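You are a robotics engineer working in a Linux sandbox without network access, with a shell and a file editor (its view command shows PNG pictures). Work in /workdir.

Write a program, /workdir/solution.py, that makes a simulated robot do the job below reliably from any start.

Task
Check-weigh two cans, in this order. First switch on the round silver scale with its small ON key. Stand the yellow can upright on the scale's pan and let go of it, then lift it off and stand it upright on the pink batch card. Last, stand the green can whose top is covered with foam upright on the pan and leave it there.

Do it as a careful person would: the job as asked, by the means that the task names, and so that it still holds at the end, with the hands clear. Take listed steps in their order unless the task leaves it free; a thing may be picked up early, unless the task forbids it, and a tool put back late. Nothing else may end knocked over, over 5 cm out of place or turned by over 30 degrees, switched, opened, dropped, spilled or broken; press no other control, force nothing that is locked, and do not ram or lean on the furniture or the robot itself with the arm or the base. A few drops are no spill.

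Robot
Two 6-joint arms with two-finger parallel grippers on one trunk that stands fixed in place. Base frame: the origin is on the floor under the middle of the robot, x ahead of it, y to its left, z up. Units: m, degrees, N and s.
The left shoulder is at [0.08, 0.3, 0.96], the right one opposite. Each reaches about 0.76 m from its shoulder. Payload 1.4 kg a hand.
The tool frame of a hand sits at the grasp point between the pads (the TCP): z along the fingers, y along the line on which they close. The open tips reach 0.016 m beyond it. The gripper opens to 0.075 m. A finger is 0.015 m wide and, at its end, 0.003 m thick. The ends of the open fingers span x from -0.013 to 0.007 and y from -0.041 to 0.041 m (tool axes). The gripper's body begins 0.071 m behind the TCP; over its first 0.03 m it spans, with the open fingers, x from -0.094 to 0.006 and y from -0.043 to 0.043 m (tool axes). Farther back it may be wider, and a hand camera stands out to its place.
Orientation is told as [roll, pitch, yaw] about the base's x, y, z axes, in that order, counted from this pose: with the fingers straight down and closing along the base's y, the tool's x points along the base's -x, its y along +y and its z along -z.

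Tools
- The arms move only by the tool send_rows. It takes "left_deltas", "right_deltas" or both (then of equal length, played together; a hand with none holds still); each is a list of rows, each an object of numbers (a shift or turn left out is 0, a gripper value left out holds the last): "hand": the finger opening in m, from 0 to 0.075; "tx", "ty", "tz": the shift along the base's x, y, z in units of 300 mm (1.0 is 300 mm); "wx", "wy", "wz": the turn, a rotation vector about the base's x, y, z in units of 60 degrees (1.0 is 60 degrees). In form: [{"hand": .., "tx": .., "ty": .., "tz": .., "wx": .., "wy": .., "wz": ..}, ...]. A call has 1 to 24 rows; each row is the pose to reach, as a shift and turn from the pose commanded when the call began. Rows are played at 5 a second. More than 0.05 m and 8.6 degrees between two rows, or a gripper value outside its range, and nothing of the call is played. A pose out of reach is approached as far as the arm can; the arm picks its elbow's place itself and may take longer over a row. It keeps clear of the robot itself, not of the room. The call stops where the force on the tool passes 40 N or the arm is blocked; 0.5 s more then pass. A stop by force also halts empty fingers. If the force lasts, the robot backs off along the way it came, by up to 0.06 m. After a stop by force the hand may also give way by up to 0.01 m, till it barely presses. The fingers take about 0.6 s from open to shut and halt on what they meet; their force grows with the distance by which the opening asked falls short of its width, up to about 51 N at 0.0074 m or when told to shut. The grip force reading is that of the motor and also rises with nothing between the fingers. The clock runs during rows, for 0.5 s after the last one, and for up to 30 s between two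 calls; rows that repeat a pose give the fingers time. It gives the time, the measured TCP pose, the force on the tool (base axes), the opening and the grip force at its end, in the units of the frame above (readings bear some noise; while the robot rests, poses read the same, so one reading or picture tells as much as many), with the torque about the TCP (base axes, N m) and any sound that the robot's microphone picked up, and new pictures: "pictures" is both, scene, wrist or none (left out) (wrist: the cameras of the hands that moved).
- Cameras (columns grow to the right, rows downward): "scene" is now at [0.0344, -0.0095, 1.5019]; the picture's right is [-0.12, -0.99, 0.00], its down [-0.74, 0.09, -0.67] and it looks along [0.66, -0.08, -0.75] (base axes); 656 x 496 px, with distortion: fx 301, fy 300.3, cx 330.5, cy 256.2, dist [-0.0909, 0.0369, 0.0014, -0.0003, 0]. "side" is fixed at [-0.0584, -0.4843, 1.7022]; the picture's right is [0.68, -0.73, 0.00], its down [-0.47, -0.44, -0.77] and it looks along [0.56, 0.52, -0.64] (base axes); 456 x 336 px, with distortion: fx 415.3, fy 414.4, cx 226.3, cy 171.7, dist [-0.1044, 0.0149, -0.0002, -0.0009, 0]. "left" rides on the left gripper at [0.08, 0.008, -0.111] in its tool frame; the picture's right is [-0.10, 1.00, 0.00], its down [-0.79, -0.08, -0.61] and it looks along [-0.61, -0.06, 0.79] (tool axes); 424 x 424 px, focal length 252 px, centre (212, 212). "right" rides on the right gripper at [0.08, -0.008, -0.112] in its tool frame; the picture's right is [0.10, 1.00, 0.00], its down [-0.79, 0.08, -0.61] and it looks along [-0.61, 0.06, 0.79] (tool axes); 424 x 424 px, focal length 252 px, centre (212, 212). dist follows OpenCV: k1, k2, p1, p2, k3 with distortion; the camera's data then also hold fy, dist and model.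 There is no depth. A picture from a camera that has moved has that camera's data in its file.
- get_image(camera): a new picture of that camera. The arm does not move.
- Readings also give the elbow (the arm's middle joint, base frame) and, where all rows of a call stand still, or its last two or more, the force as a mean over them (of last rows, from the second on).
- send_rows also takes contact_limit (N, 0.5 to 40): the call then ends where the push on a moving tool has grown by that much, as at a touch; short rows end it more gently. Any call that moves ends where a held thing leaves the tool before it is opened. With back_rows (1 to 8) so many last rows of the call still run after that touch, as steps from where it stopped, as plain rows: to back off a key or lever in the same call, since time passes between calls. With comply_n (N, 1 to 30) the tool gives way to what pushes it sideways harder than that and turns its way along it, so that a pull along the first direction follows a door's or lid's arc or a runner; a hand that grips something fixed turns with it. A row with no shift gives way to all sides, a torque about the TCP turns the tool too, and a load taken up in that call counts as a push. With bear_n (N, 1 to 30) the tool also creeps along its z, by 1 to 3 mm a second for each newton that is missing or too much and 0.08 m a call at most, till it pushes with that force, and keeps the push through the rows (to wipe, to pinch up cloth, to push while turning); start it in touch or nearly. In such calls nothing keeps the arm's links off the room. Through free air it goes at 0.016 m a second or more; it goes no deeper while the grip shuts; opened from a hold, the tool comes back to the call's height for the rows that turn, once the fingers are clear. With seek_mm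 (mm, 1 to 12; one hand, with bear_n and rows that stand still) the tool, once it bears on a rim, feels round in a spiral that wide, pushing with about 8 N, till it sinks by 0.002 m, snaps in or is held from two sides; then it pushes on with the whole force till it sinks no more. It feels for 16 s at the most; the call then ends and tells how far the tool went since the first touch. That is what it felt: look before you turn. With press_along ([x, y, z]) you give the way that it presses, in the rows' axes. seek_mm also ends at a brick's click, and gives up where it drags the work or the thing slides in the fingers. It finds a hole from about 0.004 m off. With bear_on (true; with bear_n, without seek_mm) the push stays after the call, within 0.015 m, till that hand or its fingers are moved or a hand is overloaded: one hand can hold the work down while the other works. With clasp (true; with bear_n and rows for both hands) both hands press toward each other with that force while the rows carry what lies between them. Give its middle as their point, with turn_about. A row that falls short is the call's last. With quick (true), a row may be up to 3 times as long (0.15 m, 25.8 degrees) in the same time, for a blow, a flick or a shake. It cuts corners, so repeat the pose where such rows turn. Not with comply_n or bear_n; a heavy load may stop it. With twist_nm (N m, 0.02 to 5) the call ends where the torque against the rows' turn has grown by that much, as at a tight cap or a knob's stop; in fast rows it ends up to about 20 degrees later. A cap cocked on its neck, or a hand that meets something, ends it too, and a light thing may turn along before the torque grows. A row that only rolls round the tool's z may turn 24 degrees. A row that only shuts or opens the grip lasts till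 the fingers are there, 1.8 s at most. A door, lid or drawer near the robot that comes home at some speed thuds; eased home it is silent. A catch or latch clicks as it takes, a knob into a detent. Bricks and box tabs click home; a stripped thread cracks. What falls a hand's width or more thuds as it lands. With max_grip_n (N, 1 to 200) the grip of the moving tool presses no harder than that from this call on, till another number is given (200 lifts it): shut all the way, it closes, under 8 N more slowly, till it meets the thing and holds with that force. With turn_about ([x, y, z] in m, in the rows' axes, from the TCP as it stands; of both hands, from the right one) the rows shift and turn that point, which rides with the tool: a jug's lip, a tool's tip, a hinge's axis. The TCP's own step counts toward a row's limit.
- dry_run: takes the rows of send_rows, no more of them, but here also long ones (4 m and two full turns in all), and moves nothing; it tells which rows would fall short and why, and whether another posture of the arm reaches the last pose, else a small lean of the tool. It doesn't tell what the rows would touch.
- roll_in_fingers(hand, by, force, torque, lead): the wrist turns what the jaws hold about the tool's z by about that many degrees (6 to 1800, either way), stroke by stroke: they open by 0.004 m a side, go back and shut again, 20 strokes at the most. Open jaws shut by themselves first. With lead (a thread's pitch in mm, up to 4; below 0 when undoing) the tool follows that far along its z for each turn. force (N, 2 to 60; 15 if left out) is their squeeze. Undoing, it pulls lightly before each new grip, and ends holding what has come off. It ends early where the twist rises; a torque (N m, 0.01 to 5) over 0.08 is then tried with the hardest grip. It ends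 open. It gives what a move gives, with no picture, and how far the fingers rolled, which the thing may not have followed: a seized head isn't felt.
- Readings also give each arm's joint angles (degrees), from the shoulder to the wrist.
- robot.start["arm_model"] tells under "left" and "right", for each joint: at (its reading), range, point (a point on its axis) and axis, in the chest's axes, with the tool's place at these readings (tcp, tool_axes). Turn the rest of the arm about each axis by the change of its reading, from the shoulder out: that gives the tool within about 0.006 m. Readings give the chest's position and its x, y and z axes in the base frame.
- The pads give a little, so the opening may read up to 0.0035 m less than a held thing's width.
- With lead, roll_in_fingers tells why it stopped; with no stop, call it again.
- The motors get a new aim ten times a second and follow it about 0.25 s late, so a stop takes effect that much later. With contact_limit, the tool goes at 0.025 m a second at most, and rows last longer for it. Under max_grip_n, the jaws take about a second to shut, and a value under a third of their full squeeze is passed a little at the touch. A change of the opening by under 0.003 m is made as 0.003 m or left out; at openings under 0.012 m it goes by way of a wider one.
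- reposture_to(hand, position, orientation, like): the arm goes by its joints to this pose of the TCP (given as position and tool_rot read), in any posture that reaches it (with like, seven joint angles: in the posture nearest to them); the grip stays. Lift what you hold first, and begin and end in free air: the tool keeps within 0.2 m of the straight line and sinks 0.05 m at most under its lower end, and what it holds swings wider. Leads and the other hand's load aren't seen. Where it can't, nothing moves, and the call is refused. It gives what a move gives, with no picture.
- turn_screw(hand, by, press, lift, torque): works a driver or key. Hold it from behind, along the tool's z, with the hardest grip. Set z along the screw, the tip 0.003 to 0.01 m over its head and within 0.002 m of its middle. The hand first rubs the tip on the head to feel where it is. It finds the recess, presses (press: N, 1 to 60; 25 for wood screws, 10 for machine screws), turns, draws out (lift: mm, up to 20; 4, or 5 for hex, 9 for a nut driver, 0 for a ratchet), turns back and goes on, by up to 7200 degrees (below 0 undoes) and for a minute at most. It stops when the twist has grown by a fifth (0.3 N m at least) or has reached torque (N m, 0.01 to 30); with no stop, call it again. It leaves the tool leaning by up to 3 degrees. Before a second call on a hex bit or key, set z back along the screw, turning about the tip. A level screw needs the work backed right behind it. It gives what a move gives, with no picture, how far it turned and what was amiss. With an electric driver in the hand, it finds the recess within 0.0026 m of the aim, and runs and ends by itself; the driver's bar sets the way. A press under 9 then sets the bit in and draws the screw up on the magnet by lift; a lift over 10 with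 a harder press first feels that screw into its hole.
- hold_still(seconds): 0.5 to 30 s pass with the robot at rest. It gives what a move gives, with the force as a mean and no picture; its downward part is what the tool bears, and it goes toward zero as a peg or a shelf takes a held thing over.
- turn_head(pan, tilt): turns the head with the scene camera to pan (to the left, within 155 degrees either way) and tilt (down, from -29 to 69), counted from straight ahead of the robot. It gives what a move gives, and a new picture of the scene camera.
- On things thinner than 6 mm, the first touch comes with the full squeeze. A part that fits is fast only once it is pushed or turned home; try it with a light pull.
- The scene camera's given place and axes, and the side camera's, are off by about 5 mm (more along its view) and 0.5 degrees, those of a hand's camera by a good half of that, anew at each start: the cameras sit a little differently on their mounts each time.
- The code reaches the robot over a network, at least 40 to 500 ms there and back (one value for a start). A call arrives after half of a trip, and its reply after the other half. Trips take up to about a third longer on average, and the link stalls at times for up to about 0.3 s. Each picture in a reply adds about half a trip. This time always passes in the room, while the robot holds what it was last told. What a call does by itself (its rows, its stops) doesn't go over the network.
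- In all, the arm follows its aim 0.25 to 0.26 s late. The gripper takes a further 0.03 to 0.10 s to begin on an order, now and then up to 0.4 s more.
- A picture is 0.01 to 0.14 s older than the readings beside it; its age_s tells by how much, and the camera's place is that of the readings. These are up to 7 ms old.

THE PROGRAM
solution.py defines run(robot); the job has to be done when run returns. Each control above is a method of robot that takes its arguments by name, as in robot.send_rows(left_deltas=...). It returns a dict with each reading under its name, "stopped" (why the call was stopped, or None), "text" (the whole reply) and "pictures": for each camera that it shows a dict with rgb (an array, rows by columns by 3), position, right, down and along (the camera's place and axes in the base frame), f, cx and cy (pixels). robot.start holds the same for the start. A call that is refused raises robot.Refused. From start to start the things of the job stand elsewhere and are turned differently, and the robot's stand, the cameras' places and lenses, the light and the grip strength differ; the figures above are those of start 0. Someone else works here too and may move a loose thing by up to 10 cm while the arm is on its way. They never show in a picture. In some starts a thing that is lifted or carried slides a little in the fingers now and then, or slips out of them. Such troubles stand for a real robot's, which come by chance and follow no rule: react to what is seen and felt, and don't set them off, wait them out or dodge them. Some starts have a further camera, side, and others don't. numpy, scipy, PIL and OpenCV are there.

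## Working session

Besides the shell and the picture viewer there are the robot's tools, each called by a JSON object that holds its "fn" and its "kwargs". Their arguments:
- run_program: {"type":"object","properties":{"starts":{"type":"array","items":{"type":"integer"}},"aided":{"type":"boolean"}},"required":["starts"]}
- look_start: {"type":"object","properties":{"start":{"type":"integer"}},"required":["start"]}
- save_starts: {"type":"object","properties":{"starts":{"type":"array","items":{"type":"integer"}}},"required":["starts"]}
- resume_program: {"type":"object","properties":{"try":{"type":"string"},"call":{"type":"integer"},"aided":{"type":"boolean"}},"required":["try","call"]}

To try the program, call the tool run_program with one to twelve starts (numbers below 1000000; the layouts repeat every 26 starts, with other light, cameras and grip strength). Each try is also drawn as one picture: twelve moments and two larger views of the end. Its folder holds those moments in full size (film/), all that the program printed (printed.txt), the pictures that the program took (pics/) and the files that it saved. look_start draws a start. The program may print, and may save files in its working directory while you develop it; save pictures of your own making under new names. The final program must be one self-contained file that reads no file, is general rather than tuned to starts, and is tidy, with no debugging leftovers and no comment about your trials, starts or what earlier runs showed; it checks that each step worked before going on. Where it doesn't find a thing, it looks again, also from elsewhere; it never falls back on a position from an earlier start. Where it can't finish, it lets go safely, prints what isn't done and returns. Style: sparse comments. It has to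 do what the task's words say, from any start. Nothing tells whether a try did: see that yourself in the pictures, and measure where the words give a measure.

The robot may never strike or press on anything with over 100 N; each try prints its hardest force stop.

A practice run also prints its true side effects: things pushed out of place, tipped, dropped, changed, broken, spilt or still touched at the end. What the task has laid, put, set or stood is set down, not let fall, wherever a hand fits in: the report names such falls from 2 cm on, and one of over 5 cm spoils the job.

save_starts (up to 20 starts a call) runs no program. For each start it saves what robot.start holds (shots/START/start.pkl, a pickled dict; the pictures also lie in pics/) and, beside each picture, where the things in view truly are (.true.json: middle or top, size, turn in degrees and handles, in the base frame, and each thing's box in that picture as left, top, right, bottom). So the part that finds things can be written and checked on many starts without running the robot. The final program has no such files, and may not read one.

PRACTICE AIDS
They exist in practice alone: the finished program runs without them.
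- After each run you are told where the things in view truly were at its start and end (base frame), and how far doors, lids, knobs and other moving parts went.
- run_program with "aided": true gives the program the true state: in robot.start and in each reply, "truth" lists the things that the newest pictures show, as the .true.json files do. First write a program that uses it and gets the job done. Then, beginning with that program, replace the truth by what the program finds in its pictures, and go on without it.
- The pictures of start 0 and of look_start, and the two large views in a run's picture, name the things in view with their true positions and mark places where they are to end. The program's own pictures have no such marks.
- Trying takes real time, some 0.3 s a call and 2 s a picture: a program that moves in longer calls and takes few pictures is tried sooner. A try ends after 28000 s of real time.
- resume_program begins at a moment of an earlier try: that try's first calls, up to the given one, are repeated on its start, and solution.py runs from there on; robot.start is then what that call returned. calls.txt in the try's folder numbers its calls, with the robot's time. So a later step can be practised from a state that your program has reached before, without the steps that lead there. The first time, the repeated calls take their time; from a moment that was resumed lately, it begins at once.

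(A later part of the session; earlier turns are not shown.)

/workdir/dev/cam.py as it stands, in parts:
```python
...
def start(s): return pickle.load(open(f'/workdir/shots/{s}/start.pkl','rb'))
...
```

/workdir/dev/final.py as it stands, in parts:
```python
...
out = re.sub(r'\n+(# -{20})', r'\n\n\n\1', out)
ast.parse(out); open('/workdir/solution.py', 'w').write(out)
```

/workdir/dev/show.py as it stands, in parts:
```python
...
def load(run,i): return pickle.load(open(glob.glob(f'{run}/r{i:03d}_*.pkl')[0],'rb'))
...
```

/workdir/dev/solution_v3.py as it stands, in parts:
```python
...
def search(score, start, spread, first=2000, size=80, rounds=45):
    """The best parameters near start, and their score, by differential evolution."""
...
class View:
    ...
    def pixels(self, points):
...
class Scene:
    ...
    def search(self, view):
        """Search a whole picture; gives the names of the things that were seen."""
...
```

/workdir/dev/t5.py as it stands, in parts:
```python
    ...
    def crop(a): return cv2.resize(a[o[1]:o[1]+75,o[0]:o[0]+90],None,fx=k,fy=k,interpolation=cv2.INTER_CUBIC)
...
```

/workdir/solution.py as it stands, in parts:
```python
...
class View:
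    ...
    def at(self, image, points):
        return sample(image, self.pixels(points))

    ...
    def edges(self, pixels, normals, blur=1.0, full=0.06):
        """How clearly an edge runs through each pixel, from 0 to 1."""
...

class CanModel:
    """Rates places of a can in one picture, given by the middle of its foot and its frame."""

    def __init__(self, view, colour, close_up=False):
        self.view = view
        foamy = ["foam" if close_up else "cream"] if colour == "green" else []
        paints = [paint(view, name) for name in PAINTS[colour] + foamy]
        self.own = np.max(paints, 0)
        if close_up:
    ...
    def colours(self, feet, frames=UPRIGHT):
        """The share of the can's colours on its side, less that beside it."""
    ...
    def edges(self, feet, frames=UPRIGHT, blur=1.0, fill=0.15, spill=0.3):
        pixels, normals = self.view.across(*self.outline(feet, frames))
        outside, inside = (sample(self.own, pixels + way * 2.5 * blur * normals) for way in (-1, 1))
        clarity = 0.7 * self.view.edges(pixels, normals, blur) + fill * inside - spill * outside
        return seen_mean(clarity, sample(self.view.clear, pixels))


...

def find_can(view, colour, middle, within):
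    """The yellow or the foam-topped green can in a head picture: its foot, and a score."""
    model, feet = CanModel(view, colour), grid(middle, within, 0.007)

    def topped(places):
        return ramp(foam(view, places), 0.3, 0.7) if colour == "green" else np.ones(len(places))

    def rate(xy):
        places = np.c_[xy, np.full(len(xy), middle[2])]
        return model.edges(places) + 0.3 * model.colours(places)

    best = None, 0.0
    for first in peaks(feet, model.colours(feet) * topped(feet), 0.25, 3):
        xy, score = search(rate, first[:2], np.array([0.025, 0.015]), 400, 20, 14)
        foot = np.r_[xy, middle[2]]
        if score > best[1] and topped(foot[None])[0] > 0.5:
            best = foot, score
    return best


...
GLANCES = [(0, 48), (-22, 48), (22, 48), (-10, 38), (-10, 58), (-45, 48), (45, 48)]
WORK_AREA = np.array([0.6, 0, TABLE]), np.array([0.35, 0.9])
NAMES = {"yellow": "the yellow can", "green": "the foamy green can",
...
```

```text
truly, parts that move: can tab turns from 0 (shut) to 85 (open) degrees: -0 at the start, -0 to -0 on the way, -0 at the end; can tab turns from 0 (shut) to 85 (open) degrees: -0 at the start, -0 to -0 on the way, -0 at the end; can tab turns from 0 (shut) to 85 (open) degrees: -0 at the start, -0 to -0 on the way, -0 at the end; can tab turns from 0 (shut) to 85 (open) degrees: -0 at the start, -0 to -0 on the way, -0 at the end; can tab turns from 0 (shut) to 85 (open) degrees: -0 at the start, -0 to -0 on the way, -0 at the end; can tab turns from 0 (shut) to 85 (open) degrees: -0 at the start, -0 to -0 on the way, -0 at the end; can tab turns from 0 (shut) to 85 (open) degrees: -0 at the start, -0 to -0 on the way, -0 at the end; scale power key slides from 0 (shut) to 2 (open) mm: -0 at the start, -0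 to -0 on the way, -0 at the end
Done.

start 53: the program ran to its end; ended at 227 s after 87 calls; force stops 0; side effects: none; picture: runs/029_start53/film.png
truly, at the start (base frame, m): scale power key middle [0.576, -0.295, 0.924], slid to -0.0 (shut 0.0, open 0.002); pilsner can middle [0.432, -0.015, 0.978], turned -123.0 degrees; scale pan top [0.552, -0.213, 0.934], turned -90.0 degrees; batch card middle [0.595, 0.066, 0.901], turned -89.0 degrees; foamy dark ale can middle [0.544, 0.261, 0.978], turned 135.0 degrees; can tab middle [0.39, -0.482, 1.054], turned to -0.0 degrees (shut 0.0, open 85.0); can tab middle [0.39, -0.406, 1.054], turned to -0.0 degrees (shut 0.0, open 85.0); dark ale can middle [0.4, -0.479, 0.979], turned 26.0 degrees; dark ale can middle [0.398, -0.4, 0.978], turned 38.0 degrees; can tab middle [0.408, -0.548, 1.054], turned to -0.0 degrees (shut 0.0, open 85.0); dark ale can middle [0.401, -0.556, 0.979], turned -74.0 degrees; can tab middle [0.378, -0.321, 1.054], turned to -0.0 degrees (shut 0.0, open 85.0); dark ale can middle [0.386, -0.329, 0.978], turned 5.0 degrees; dark ale can middle [0.4, -0.623, 0.979], turned 172.0 degrees; can tab middle [0.4, -0.267, 1.054], turned to -0.0 degrees (shut 0.0, open 85.0); dark ale can middle [0.392, -0.259, 0.978], turned 125.0 degrees
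truly, at the end (base frame, m): scale power key middle [0.576, -0.295, 0.924], slid to -0.0 (shut 0.0, open 0.002); pilsner can middle [0.595, 0.067, 0.981], turned -68.0 degrees; scale pan top [0.552, -0.213, 0.934], turned -90.0 degrees; batch card middle [0.595, 0.066, 0.901], turned -89.0 degrees; foamy dark ale can middle [0.547, -0.218, 1.012], turned 89.0 degrees; can tab middle [0.39, -0.482, 1.054], turned to -0.0 degrees (shut 0.0, open 85.0); can tab middle [0.39, -0.406, 1.054], turned to -0.0 degrees (shut 0.0, open 85.0); can tab middle [0.408, -0.548, 1.054], turned to -0.0 degrees (shut 0.0, open 85.0); can tab middle [0.378, -0.321, 1.054], turned to -0.0 degrees (shut 0.0, open 85.0); dark ale can middle [0.4, -0.479, 0.979], turned 26.0 degrees; dark ale can middle [0.398, -0.4, 0.978], turned 38.0 degrees; can tab middle [0.391, -0.627, 1.054], turned to -0.0 degrees (shut 0.0, open 85.0); dark ale can middle [0.401, -0.556, 0.979], turned -74.0 degrees; dark ale can middle [0.386, -0.329, 0.978], turned 5.0 degrees; can tab middle [0.4, -0.267, 1.054], turned to -0.0 degrees (shut 0.0, open 85.0); dark ale can middle [0.4, -0.623, 0.979], turned 172.0 degrees
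truly, parts that move: scale power key slides from 0 (shut) to 2 (open) mm: -0 at the start, -0 to -0 on the way, -0 at the end; can tab turns from 0 (shut) to 85 (open) degrees: -0 at the start, -0 to -0 on the way, -0 at the end; can tab turns from 0 (shut) to 85 (open) degrees: -0 at the start, -0 to -0 on the way, -0 at the end; can tab turns from 0 (shut) to 85 (open) degrees: -0 at the start, -0 to -0 on the way, -0 at the end; can tab turns from 0 (shut) to 85 (open) degrees: -0 at the start, -0 to -0 on the way, -0 at the end; can tab turns from 0 (shut) to 85 (open) degrees: -0 at the start, -0 to -0 on the way, -0 at the end; can tab turns from 0 (shut) to 85 (open) degrees: -0 at the start, -0 to -0 on the way, -0 at the end; scale zero key slides from 0 (shut) to 2 (open) mm: -0 at the start, -0 to -0 on the way, -0 at the end
Done.

start 54: the program ran to its end; ended at 238 s after 103 calls; force stops 0; side effects: none; picture: runs/029_start54/film.png
truly, at the start (base frame, m): scale power key middle [0.676, -0.145, 0.924], slid to -0.0 (shut 0.0, open 0.002); pilsner can middle [0.504, 0.125, 0.978], turned 20.0 degrees; scale pan top [0.652, -0.063, 0.934], turned -90.0 degrees; batch card middle [0.645, 0.165, 0.901], turned -87.0 degrees; foamy dark ale can middle [0.486, 0.336, 0.978], turned 162.0 degrees; can tab middle [0.5, 0.135, 1.054], turned to -0.0 degrees (shut 0.0, open 85.0); dark ale can middle [0.5, -0.473, 0.979], turned 172.0 degrees; dark ale can middle [0.501, -0.406, 0.979], turned -74.0 degrees; near outfeed clamp knob middle [0.402, -0.69, 1.007], turned to 0.0 degrees (shut 0.0, open 180.0); dark ale can middle [0.501, -0.539, 0.979], turned -98.0 degrees; can tab middle [0.508, -0.398, 1.054], turned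 to -0.0 degrees (shut 0.0, open 85.0); can tab middle [0.49, -0.332, 1.054], turned to -0.0 degrees (shut 0.0, open 85.0); dark ale can middle [0.5, -0.329, 0.979], turned 26.0 degrees; dark ale can middle [0.501, -0.606, 0.979], turned -132.0 degrees; can tab middle [0.49, -0.256, 1.054], turned to -0.0 degrees (shut 0.0, open 85.0); dark ale can middle [0.5, -0.673, 0.979], turned -82.0 degrees
truly, at the end (base frame, m): scale power key middle [0.676, -0.145, 0.924], slid to -0.0 (shut 0.0, open 0.002); pilsner can middle [0.645, 0.161, 0.981], turned 21.0 degrees; scale pan top [0.652, -0.063, 0.934], turned -90.0 degrees; batch card middle [0.645, 0.165, 0.901], turned -87.0 degrees; foamy dark ale can middle [0.657, -0.046, 1.012], turned 110.0 degrees; can tab middle [0.491, -0.477, 1.054], turned to -0.0 degrees (shut 0.0, open 85.0); can tab middle [0.508, -0.398, 1.054], turned to -0.0 degrees (shut 0.0, open 85.0); can tab middle [0.508, -0.547, 1.054], turned to -0.0 degrees (shut 0.0, open 85.0); can tab middle [0.49, -0.332, 1.054], turned to -0.0 degrees (shut 0.0, open 85.0); near outfeed clamp knob middle [0.402, -0.69, 1.007], turned to 0.0 degrees (shut 0.0, open 180.0); dark ale can middle [0.5, -0.473, 0.979], turned 172.0 degrees; dark ale can middle [0.501, -0.406, 0.979], turned -74.0 degrees; dark ale can middle [0.501, -0.539, 0.979], turned -98.0 degrees; can tab middle [0.49, -0.256, 1.054], turned to -0.0 degrees (shut 0.0, open 85.0); dark ale can middle [0.5, -0.329, 0.979], turned 26.0 degrees; dark ale can middle [0.501, -0.606, 0.979], turned -132.0 degrees
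truly, parts that move: scale power key slides from 0 (shut) to 2 (open) mm: -0 at the start, -0 to -0 on the way, -0 at the end; can tab turns from 0 (shut) to 85 (open) degrees: -0 at the start, -0 to -0 on the way, -0 at the end; near outfeed clamp knob turns from 0 (shut) to 180 (open) degrees: 0 at the start, 0 to 0 on the way, 0 at the end; can tab turns from 0 (shut) to 85 (open) degrees: -0 at the start, -0 to -0 on the way, -0 at the end; can tab turns from 0 (shut) to 85 (open) degrees: -0 at the start, -0 to -0 on the way, -0 at the end; can tab turns from 0 (shut) to 85 (open) degrees: -0 at the start, -0 to -0 on the way, -0 at the end; can tab turns from 0 (shut) to 85 (open) degrees: -0 at the start, -0 to -0 on the way, -0 at the end; can tab turns from 0 (shut) to 85 (open) degrees: -0 at the start, -0 to -0 on the way, -0 at the end
Done.

start 55: the program ran to its end; ended at 199 s after 83 calls; force stops 0; side effects: none; picture: runs/029_start55/film.png
truly, at the start (base frame, m): scale power key middle [0.576, -0.495, 0.924], slid to -0.0 (shut 0.0, open 0.002); pilsner can middle [0.406, -0.145, 0.978], turned 138.0 degrees; scale pan top [0.552, -0.413, 0.934], turned -90.0 degrees; batch card middle [0.563, -0.255, 0.901], turned -4.0 degrees; foamy dark ale can middle [0.589, -0.124, 0.978], turned -123.0 degrees; can tab middle [0.378, -0.521, 1.054], turned to -0.0 degrees (shut 0.0, open 85.0); can tab middle [0.4, -0.467, 1.054], turned to -0.0 degrees (shut 0.0, open 85.0); dark ale can middle [0.392, -0.459, 0.978], turned 125.0 degrees; dark ale can middle [0.386, -0.529, 0.978], turned 5.0 degrees; can tab middle [0.39, -0.606, 1.054], turned to -0.0 degrees (shut 0.0, open 85.0); dark ale can middle [0.398,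 -0.6, 0.978], turned 38.0 degrees; dark ale can middle [0.4, -0.679, 0.979], turned 26.0 degrees; can tab middle [0.399, -0.153, 1.054], turned to -0.0 degrees (shut 0.0, open 85.0); dark ale can middle [0.401, -0.756, 0.979], turned -74.0 degrees; digital scale middle [0.566, -0.43, 0.917], turned 41.0 degrees; scale zero key middle [0.63, -0.448, 0.924], slid to -0.0 (shut 0.0, open 0.002)
truly, at the end (base frame, m): scale power key middle [0.576, -0.495, 0.924], slid to -0.0 (shut 0.0, open 0.002); pilsner can middle [0.563, -0.262, 0.981], turned 108.0 degrees; scale pan top [0.552, -0.413, 0.934], turned -90.0 degrees; batch card middle [0.563, -0.255, 0.901], turned -4.0 degrees; foamy dark ale can middle [0.557, -0.412, 1.012], turned -149.0 degrees; can tab middle [0.378, -0.521, 1.054], turned to -0.0 degrees (shut 0.0, open 85.0); can tab middle [0.4, -0.467, 1.054], turned to -0.0 degrees (shut 0.0, open 85.0); dark ale can middle [0.392, -0.459, 0.978], turned 125.0 degrees; can tab middle [0.39, -0.606, 1.054], turned to -0.0 degrees (shut 0.0, open 85.0); dark ale can middle [0.386, -0.529, 0.978], turned 5.0 degrees; dark ale can middle [0.398, -0.6, 0.978], turned 38.0 degrees; can tab middle [0.39, -0.682, 1.054], turned to -0.0 degrees (shut 0.0, open 85.0); dark ale can middle [0.4, -0.679, 0.979], turned 26.0 degrees; can tab middle [0.408, -0.748, 1.054], turned to -0.0 degrees (shut 0.0, open 85.0); can tab middle [0.553, -0.266, 1.056], turned to -0.0 degrees (shut 0.0, open 85.0); dark ale can middle [0.401, -0.756, 0.979], turned -74.0 degrees
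truly, parts that move: scale power key slides from 0 (shut) to 2 (open) mm: -0 at the start, -0 to -0 on the way, -0 at the end; can tab turns from 0 (shut) to 85 (open) degrees: -0 at the start, -0 to -0 on the way, -0 at the end; can tab turns from 0 (shut) to 85 (open) degrees: -0 at the start, -0 to -0 on the way, -0 at the end; can tab turns from 0 (shut) to 85 (open) degrees: -0 at the start, -0 to -0 on the way, -0 at the end; can tab turns from 0 (shut) to 85 (open) degrees: -0 at the start, -0 to -0 on the way, -0 at the end; scale zero key slides from 0 (shut) to 2 (open) mm: -0 at the start, -0 to -0 on the way, -0 at the end; can tab turns from 0 (shut) to 85 (open) degrees: -0 at the start, -0 to -0 on the way, -0 at the end; can tab turns from 0 (shut) to 85 (open) degrees: -0 at the start, -0 to -0 on the way, -0 at the end
Done.

start 56: the program ran to its end; ended at 220 s after 94 calls; force stops 0; side effects: none; picture: runs/029_start56/film.png
truly, at the start (base frame, m): scale power key middle [0.576, -0.295, 0.924], slid to -0.0 (shut 0.0, open 0.002); pilsner can middle [0.395, 0.086, 0.978], turned 40.0 degrees; scale pan top [0.552, -0.213, 0.934], turned -90.0 degrees; batch card middle [0.597, -0.04, 0.901], turned 0.0 degrees; foamy dark ale can middle [0.593, 0.094, 0.978], turned 28.0 degrees; can tab middle [0.39, -0.482, 1.054], turned to -0.0 degrees (shut 0.0, open 85.0); can tab middle [0.39, -0.406, 1.054], turned to -0.0 degrees (shut 0.0, open 85.0); dark ale can middle [0.4, -0.479, 0.979], turned 26.0 degrees; dark ale can middle [0.398, -0.4, 0.978], turned 38.0 degrees; can tab middle [0.408, -0.548, 1.054], turned to -0.0 degrees (shut 0.0, open 85.0); dark ale can middle [0.401, -0.556, 0.979], turned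 -74.0 degrees; can tab middle [0.378, -0.321, 1.054], turned to -0.0 degrees (shut 0.0, open 85.0); dark ale can middle [0.386, -0.329, 0.978], turned 5.0 degrees; can tab middle [0.388, 0.094, 1.054], turned to -0.0 degrees (shut 0.0, open 85.0); can tab middle [0.391, -0.627, 1.054], turned to -0.0 degrees (shut 0.0, open 85.0); dark ale can middle [0.4, -0.623, 0.979], turned 172.0 degrees
truly, at the end (base frame, m): scale power key middle [0.576, -0.295, 0.924], slid to -0.0 (shut 0.0, open 0.002); pilsner can middle [0.592, -0.043, 0.981], turned 29.0 degrees; scale pan top [0.552, -0.213, 0.934], turned -90.0 degrees; batch card middle [0.597, -0.04, 0.901], turned 0.0 degrees; foamy dark ale can middle [0.545, -0.206, 1.012], turned -40.0 degrees; can tab middle [0.39, -0.482, 1.054], turned to -0.0 degrees (shut 0.0, open 85.0); can tab middle [0.39, -0.406, 1.054], turned to -0.0 degrees (shut 0.0, open 85.0); can tab middle [0.408, -0.548, 1.054], turned to -0.0 degrees (shut 0.0, open 85.0); can tab middle [0.378, -0.321, 1.054], turned to -0.0 degrees (shut 0.0, open 85.0); dark ale can middle [0.4, -0.479, 0.979], turned 26.0 degrees; can tab middle [0.391, -0.627, 1.054], turned to -0.0 degrees (shut 0.0, open 85.0); dark ale can middle [0.398, -0.4, 0.978], turned 38.0 degrees; dark ale can middle [0.401, -0.556, 0.979], turned -74.0 degrees; dark ale can middle [0.386, -0.329, 0.978], turned 5.0 degrees; can tab middle [0.4, -0.267, 1.054], turned to -0.0 degrees (shut 0.0, open 85.0); dark ale can middle [0.4, -0.623, 0.979], turned 172.0 degrees
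truly, parts that move: scale power key slides from 0 (shut) to 2 (open) mm: -0 at the start, -0 to -0 on the way, -0 at the end; can tab turns from 0 (shut) to 85 (open) degrees: -0 at the start, -0 to -0 on the way, -0 at the end; can tab turns from 0 (shut) to 85 (open) degrees: -0 at the start, -0 to -0 on the way, -0 at the end; can tab turns from 0 (shut) to 85 (open) degrees: -0 at the start, -0 to -0 on the way, -0 at the end; can tab turns from 0 (shut) to 85 (open) degrees: -0 at the start, -0 to -0 on the way, -0 at the end; can tab turns from 0 (shut) to 85 (open) degrees: -0 at the start, -0 to -0 on the way, -0 at the end; can tab turns from 0 (shut) to 85 (open) degrees: -0 at the start, -0 to -0 on the way, -0 at the end; can tab turns from 0 (shut) to 85 (open) degrees: -0 at the start, -0 to -0 on the way, -0 at the end
Done.

start 57: the program ran to its end; ended at 287 s after 117 calls; force stops 0; side effects: none; picture: runs/029_start57/film.png
truly, at the start (base frame, m): pilsner can middle [0.545, 0.065, 0.978], turned 39.0 degrees; scale pan top [0.652, -0.163, 0.934], turned -90.0 degrees; batch card middle [0.685, 0.079, 0.901], turned -84.0 degrees; foamy dark ale can middle [0.659, 0.231, 0.978], turned -103.0 degrees; dark ale can middle [0.486, -0.279, 0.978], turned 5.0 degrees; dark ale can middle [0.498, -0.35, 0.978], turned 38.0 degrees; dark ale can middle [0.492, -0.209, 0.978], turned 125.0 degrees; can tab middle [0.478, -0.271, 1.054], turned to -0.0 degrees (shut 0.0, open 85.0); dark ale can middle [0.5, -0.429, 0.979], turned 26.0 degrees; can tab middle [0.49, -0.356, 1.054], turned to -0.0 degrees (shut 0.0, open 85.0); can tab middle [0.5, -0.217, 1.054], turned to -0.0 degrees (shut 0.0, open 85.0);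 can tab middle [0.49, -0.432, 1.054], turned to -0.0 degrees (shut 0.0, open 85.0); dark ale can middle [0.501, -0.506, 0.979], turned -74.0 degrees; can tab middle [0.538, 0.073, 1.054], turned to -0.0 degrees (shut 0.0, open 85.0); can tab middle [0.508, -0.498, 1.054], turned to -0.0 degrees (shut 0.0, open 85.0); dark ale can middle [0.5, -0.573, 0.979], turned 172.0 degrees
truly, at the end (base frame, m): pilsner can middle [0.679, 0.078, 0.981], turned 53.0 degrees; scale pan top [0.652, -0.163, 0.934], turned -90.0 degrees; batch card middle [0.685, 0.079, 0.901], turned -84.0 degrees; foamy dark ale can middle [0.652, -0.159, 1.012], turned -159.0 degrees; can tab middle [0.49, -0.432, 1.054], turned to -0.0 degrees (shut 0.0, open 85.0); can tab middle [0.49, -0.356, 1.054], turned to -0.0 degrees (shut 0.0, open 85.0); can tab middle [0.508, -0.498, 1.054], turned to -0.0 degrees (shut 0.0, open 85.0); can tab middle [0.491, -0.577, 1.054], turned to -0.0 degrees (shut 0.0, open 85.0); dark ale can middle [0.5, -0.429, 0.979], turned 26.0 degrees; dark ale can middle [0.501, -0.506, 0.979], turned -74.0 degrees; can tab middle [0.478, -0.271, 1.054], turned to -0.0 degrees (shut 0.0, open 85.0); dark ale can middle [0.498, -0.35, 0.978], turned 38.0 degrees; dark ale can middle [0.5, -0.573, 0.979], turned 172.0 degrees; can tab middle [0.508, -0.647, 1.054], turned to -0.0 degrees (shut 0.0, open 85.0); dark ale can middle [0.486, -0.279, 0.978], turned 5.0 degrees; dark ale can middle [0.501, -0.639, 0.979], turned -98.0 degrees
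truly, parts that move: can tab turns from 0 (shut) to 85 (open) degrees: -0 at the start, -0 to -0 on the way, -0 at the end; can tab turns from 0 (shut) to 85 (open) degrees: -0 at the start, -0 to -0 on the way, -0 at the end; can tab turns from 0 (shut) to 85 (open) degrees: -0 at the start, -0 to -0 on the way, -0 at the end; can tab turns from 0 (shut) to 85 (open) degrees: -0 at the start, -0 to -0 on the way, -0 at the end; can tab turns from 0 (shut) to 85 (open) degrees: -0 at the start, -0 to -0 on the way, -0 at the end; can tab turns from 0 (shut) to 85 (open) degrees: -0 at the start, -0 to -0 on the way, -0 at the end; can tab turns from 0 (shut) to 85 (open) degrees: -0 at the start, -0 to -0 on the way, -0 at the end; can tab turns from 0 (shut) to 85 (open) degrees: -0 at the start, -0 to -0 on the way, -0 at the end
Done.
```

```bash
cd /workdir; ls runs/029_start46 runs/029_start46/pics | tr '\n' ' '; echo; cat runs/029_start46/pics/$(ls runs/029_start46/pics | grep json | sed -n 9p) | tr -d ' \n' | cut -c1-500; echo; for s in $(seq 46 57); do echo -n "$s: "; ls runs/029_start$s/pics | grep png | sed -E 's/[0-9]+_(.).*/\1/' | tr -d '\n'; echo; done
```

```text
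runs/029_start46: calls.txt film film.png pics printed.txt solution.py  runs/029_start46/pics: 000_left.json 000_left.png 000_right.json 000_right.png 000_scene.json 000_scene.png 000_side.json 000_side.png 003_left.json 003_left.png 006_right.json 006_right.png 007_scene.json 007_scene.png 008_scene.json 008_scene.png 009_scene.json 009_scene.png 010_scene.json 010_scene.png 015_right.json 015_right.png 020_right.json 020_right.png 022_right.json 022_right.png 030_right.json 030_right.png 036_scene.json 036_scene.png 039_left.json 039_left.png 042_left.json 042_left.png 045_left.json 045_left.png 048_scene.json 048_scene.png 053_left.json 053_left.png 059_scene.json 059_scene.png 060_scene.json 060_scene.png 064_right.json 064_right.png 067_right.json 067_right.png 070_right.json 070_right.png 073_scene.json 073_scene.png 078_right.json 078_right.png 080_right.json 080_right.png 086_scene.json 086_scene.png 087_scene.json 087_scene.png 089_left.json 089_left.png 094_left.json 094_left.png 096_left.json 096_left.png 100_scene.json 100_scene.png 105_left.json 105_left.png 110_scene.json 110_scene.png 111_scene.json 111_scene.png 112_scene.json 112_scene.png 
{"position":[0.0345,0.0091,1.5021],"right":[0.1124,-0.9937,0.0],"down":[-0.7395,-0.0836,-0.668],"along":[0.6637,0.0751,-0.7442],"f":344.0,"cx":330.5,"cy":256.2,"fy":343.3,"dist":[-0.0909,0.0369,0.0014,-0.0003,0],"model":"radial","age_s":0.026}

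46: lrsslrssssrrrrslllslssrrrsrrsslllslsss
47: lrsslrssssrrrrsrrrsrsslllslsslllslsss
48: lrsslrssssssssrrrrsrrrsrssrrrsrrslllsllssssssrrrsrsss
49: lrsslrssssrrrrsrrrsrssrrrssrrrsrrslllslsslllslsrrrsrsss
50: lrsslrssssrrrrsrrrsrssrrrsrssrrrsrsss
51: lrsslrssssrrrrslllslssrrrsrrsslllslsss
52: lrsslrssssrrrrsrrrsrssrrrsrssrrrsrsss
53: lrsslrssssrrrrsrrrsrssrrrsrsslllslsss
54: lrsslrssssrrrrslllslsslllslslllslsslllslsss
55: lrsslrssssrrrrsrrrsrssrrrsrrssrrrsrsss
56: lrsslrssssrrrrsrrrsrrssrrrsrssrrrsrrsss
57: lrsslrssssrrrrsrrrssrrrsrssrrrsrrsslllslsrrrsrsss
```

```bash
cd /workdir && cat > dev/sheet.py <<'E'
import sys,glob,json,runpy,re,numpy as np
from PIL import Image,ImageDraw
g=runpy.run_path('/workdir/dev/solution_v3.py')
def view(f):
    d=json.load(open(f[:-3]+'json')); d['rgb']=np.array(Image.open(f).convert('RGB')); return g['View'](d),d['rgb']
runs=[r for p in sys.argv[1:] for r in sorted(glob.glob('/workdir/runs/'+p))]
H=130; W=Image.new('RGB',(1500,H*len(runs)))
for i,r in enumerate(runs):
    F=sorted(glob.glob(r+'/pics/*.png')); F=[f for f in F if '/000_' not in f]
    k=''.join(f.split('_')[-1][0] for f in F)
    m=re.search(r's([lr]+)s',k); press=m.end(1)-1
    v,_=view(F[m.start(1)-1]); scale,_=g['find_scale'](v,np.array([.6,-.2,.9]),np.array([.12,.35]))
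    hv,rgb=view(F[press]); key,ink,sc=g['measure_scale'](hv,scale,.04)
    c=hv.pixels(key+g['flat']((g['DISPLAY']-g['ON_KEY'])[None],scale[None]*[0,0,1])[0])[0]
    W.paste(Image.fromarray(rgb).crop((int(c[0]-55),int(c[1]-55),int(c[0]+55),int(c[1]+55))).resize((H,H)),(0,H*i))
    free=[j for j in range(press+2,len(F)) if k[j]=='s' and not re.search(r'[lr]{3}$',k[:j]) and (k[j-1]!='s' or re.search(r'[lr]{3}s$',k[:j]))]
    for n,j in enumerate(free[:7]):
        v,rgb=view(F[j]); c=v.pixels(np.array([[scale[0]-.03,scale[1]+.19,.97]]))[0]
        W.paste(Image.fromarray(rgb).crop((int(c[0]-135),int(c[1]-75),int(c[0]+135),int(c[1]+75))).resize((225,H-4)),(H+4+228*n,H*i))
        if k[j-1]=='s': ImageDraw.Draw(W).text((H+8+228*n,H*i+2),'NO RELEASE LOOK',fill='red')
    ImageDraw.Draw(W).text((2,H*i+2),r.split('start')[1]+' presses %d'%((len(m.group(1))-1)//3),fill='red')
W.save('/workdir/dev/o.png')
E
python3 dev/sheet.py '029_start*'
```

```text
(no output)
```

View /workdir/dev/o.png

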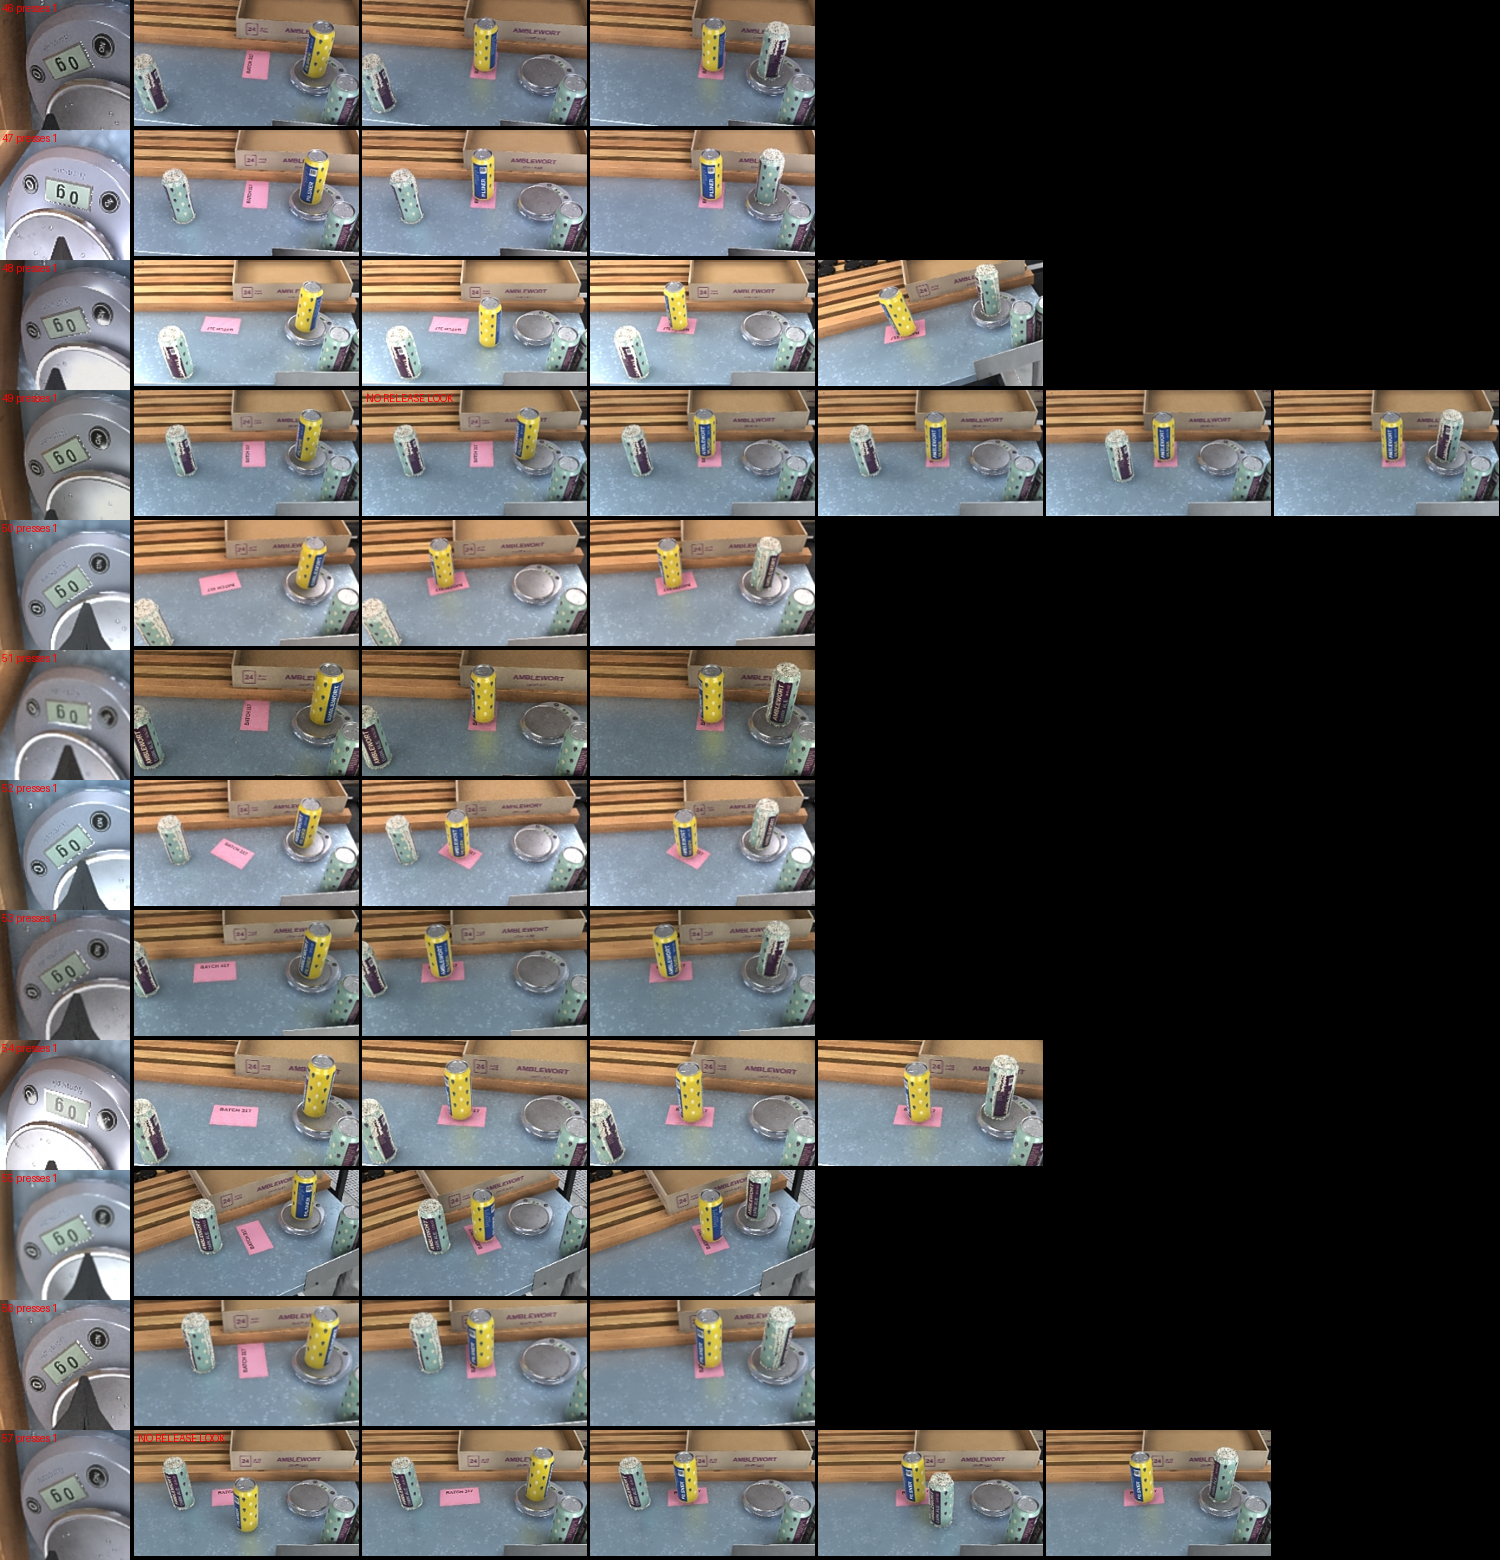

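```bash
cd /workdir; cat > dev/g1.py <<'E'
import sys,glob,json,runpy,numpy as np
from PIL import Image
g=runpy.run_path('/workdir/solution.py')
def view(f):
    d=json.load(open(f[:-3]+'json')); d['rgb']=np.array(Image.open(f).convert('RGB')); return g['View'](d),d['rgb']
F=sorted(glob.glob('runs/029_start48/pics/*scene.png'))
T=np.array([.489,.219,.9]); W=Image.new('RGB',(1200,300)); n=0
for f in F[1:9]:
    v,rgb=view(f); m=g['CanModel'](v,'green'); feet=g['grid'](T,.02,.004)
    e=m.edges(feet)+.3*m.colours(feet); i=e.argmax(); p=feet[i][None]
    top=p[:,None]+g['ring'](np.resize([.008,.018],18),.157,np.arange(0,360,20.))
    print(f[-13:],g['find_can'](v,'green',*g['WORK_AREA']),'| at truth: score %.2f col %.2f foam %.2f exposed %.2f'%(e[i],m.colours(p)[0],g['foam'](v,p)[0],v.at(v.exposed,top).mean()),v.at(v.colour,top)[0].mean(0).round(3),v.at(v.rgb,top)[0].mean(0).round())
    if f in F[1:9:2] or f==F[8]:
        c=v.pixels(T[None]+[0,0,.09])[0]; W.paste(Image.fromarray(rgb).crop((int(c[0]-40),int(c[1]-50),int(c[0]+40),int(c[1]+50))).resize((240,300)),(240*n,0)); n+=1
W.save('dev/o.png')
E
python3 dev/g1.py
```

```text
007_scene.png (None, 0.0) | at truth: score 0.57 col 0.54 foam 0.49 exposed 0.25 [ 0.368  0.002 -0.01 ] [248. 247. 239.]
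008_scene.png (None, 0.0) | at truth: score 0.57 col 0.55 foam 0.48 exposed 0.23 [ 0.373  0.002 -0.009] [249. 248. 241.]
009_scene.png (None, 0.0) | at truth: score 0.56 col 0.55 foam 0.48 exposed 0.23 [ 0.373  0.003 -0.01 ] [249. 248. 240.]
010_scene.png (None, 0.0) | at truth: score 0.57 col 0.55 foam 0.50 exposed 0.23 [ 0.373  0.003 -0.01 ] [249. 248. 241.]
011_scene.png (array([0.49477501, 0.21817474, 0.9       ]), np.float32(0.67838496)) | at truth: score 0.66 col 0.76 foam 0.80 exposed 0.60 [ 0.472  0.01  -0.042] [241. 239. 225.]
012_scene.png (array([0.49471999, 0.21815808, 0.9       ]), np.float32(0.68958765)) | at truth: score 0.67 col 0.78 foam 0.84 exposed 0.68 [ 0.47   0.015 -0.054] [241. 238. 224.]
013_scene.png (None, 0.0) | at truth: score 0.56 col 0.56 foam 0.35 exposed 0.20 [ 0.382  0.002 -0.009] [251. 250. 243.]
014_scene.png (None, 0.0) | at truth: score 0.58 col 0.56 foam 0.50 exposed 0.25 [ 0.374  0.004 -0.016] [249. 248. 241.]
```

View /workdir/dev/o.png

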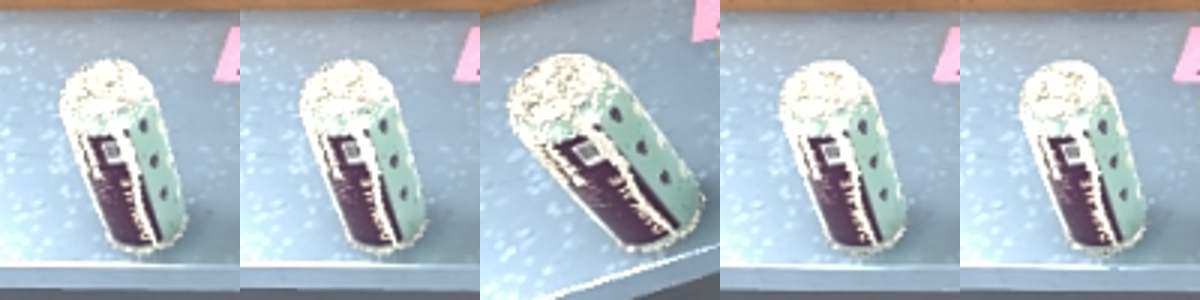

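```bash
cd /workdir && cmp solution.py dev/solution_v3.py && wc -l solution.py && ls src dev | head -100 && cat dev/g1.py
```

```text
1414 solution.py
dev:
an1.py
an2.py
an3.py
an4.py
base.py
build.sh
cam.py
col.py
d1.py
d2.py
dbg.py
e1.py
e2.py
e3.py
ed.py
en.py
f1.py
f2.py
f3.py
final.py
g1.py
h1.py
k0.py
kin.py
lay.py
lib.py
m0.png
m12.png
m18.png
m24.png
m6.png
mock.py
o.png
ov.py
p1.py
p2.py
prof.py
s.sh
sc_scene.png
sc_side.png
sheet.py
show.py
slips.py
sm.py
solution_v1.py
solution_v3.py
src_v1
src_v2
t.png
t1.py
t10.py
t11.py
t2.png
t2.py
t3.py
t4.py
t5.py
t6.py
t7.py
t8.py
t9.py
test_endure.py
test_fallen.py
test_moved.py
test_topple.py
u1.py
u2.py
u3.py
u4.py
v1.py
v2.py
v3.py
v4.py
v5.py
v6.py
v7.py
v8.py

src:
a_head.py
b_kin.py
c_plan.py
d_arm.py
e_view.py
f_find.py
g_hand.py
h_grasp.py
i_scene.py
j_job.py
import sys,glob,json,runpy,numpy as np
from PIL import Image
g=runpy.run_path('/workdir/solution.py')
def view(f):
    d=json.load(open(f[:-3]+'json')); d['rgb']=np.array(Image.open(f).convert('RGB')); return g['View'](d),d['rgb']
F=sorted(glob.glob('runs/029_start48/pics/*scene.png'))
T=np.array([.489,.219,.9]); W=Image.new('RGB',(1200,300)); n=0
for f in F[1:9]:
    v,rgb=view(f); m=g['CanModel'](v,'green'); feet=g['grid'](T,.02,.004)
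    e=m.edges(feet)+.3*m.colours(feet); i=e.argmax(); p=feet[i][None]
    top=p[:,None]+g['ring'](np.resize([.008,.018],18),.157,np.arange(0,360,20.))
    print(f[-13:],g['find_can'](v,'green',*g['WORK_AREA']),'| at truth: score %.2f col %.2f foam %.2f exposed %.2f'%(e[i],m.colours(p)[0],g['foam'](v,p)[0],v.at(v.exposed,top).mean()),v.at(v.colour,top)[0].mean(0).round(3),v.at(v.rgb,top)[0].mean(0).round())
    if f in F[1:9:2] or f==F[8]:
        c=v.pixels(T[None]+[0,0,.09])[0]; W.paste(Image.fromarray(rgb).crop((int(c[0]-40),int(c[1]-50),int(c[0]+40),int(c[1]+50))).resize((240,300)),(240*n,0)); n+=1
W.save('dev/o.png')
```

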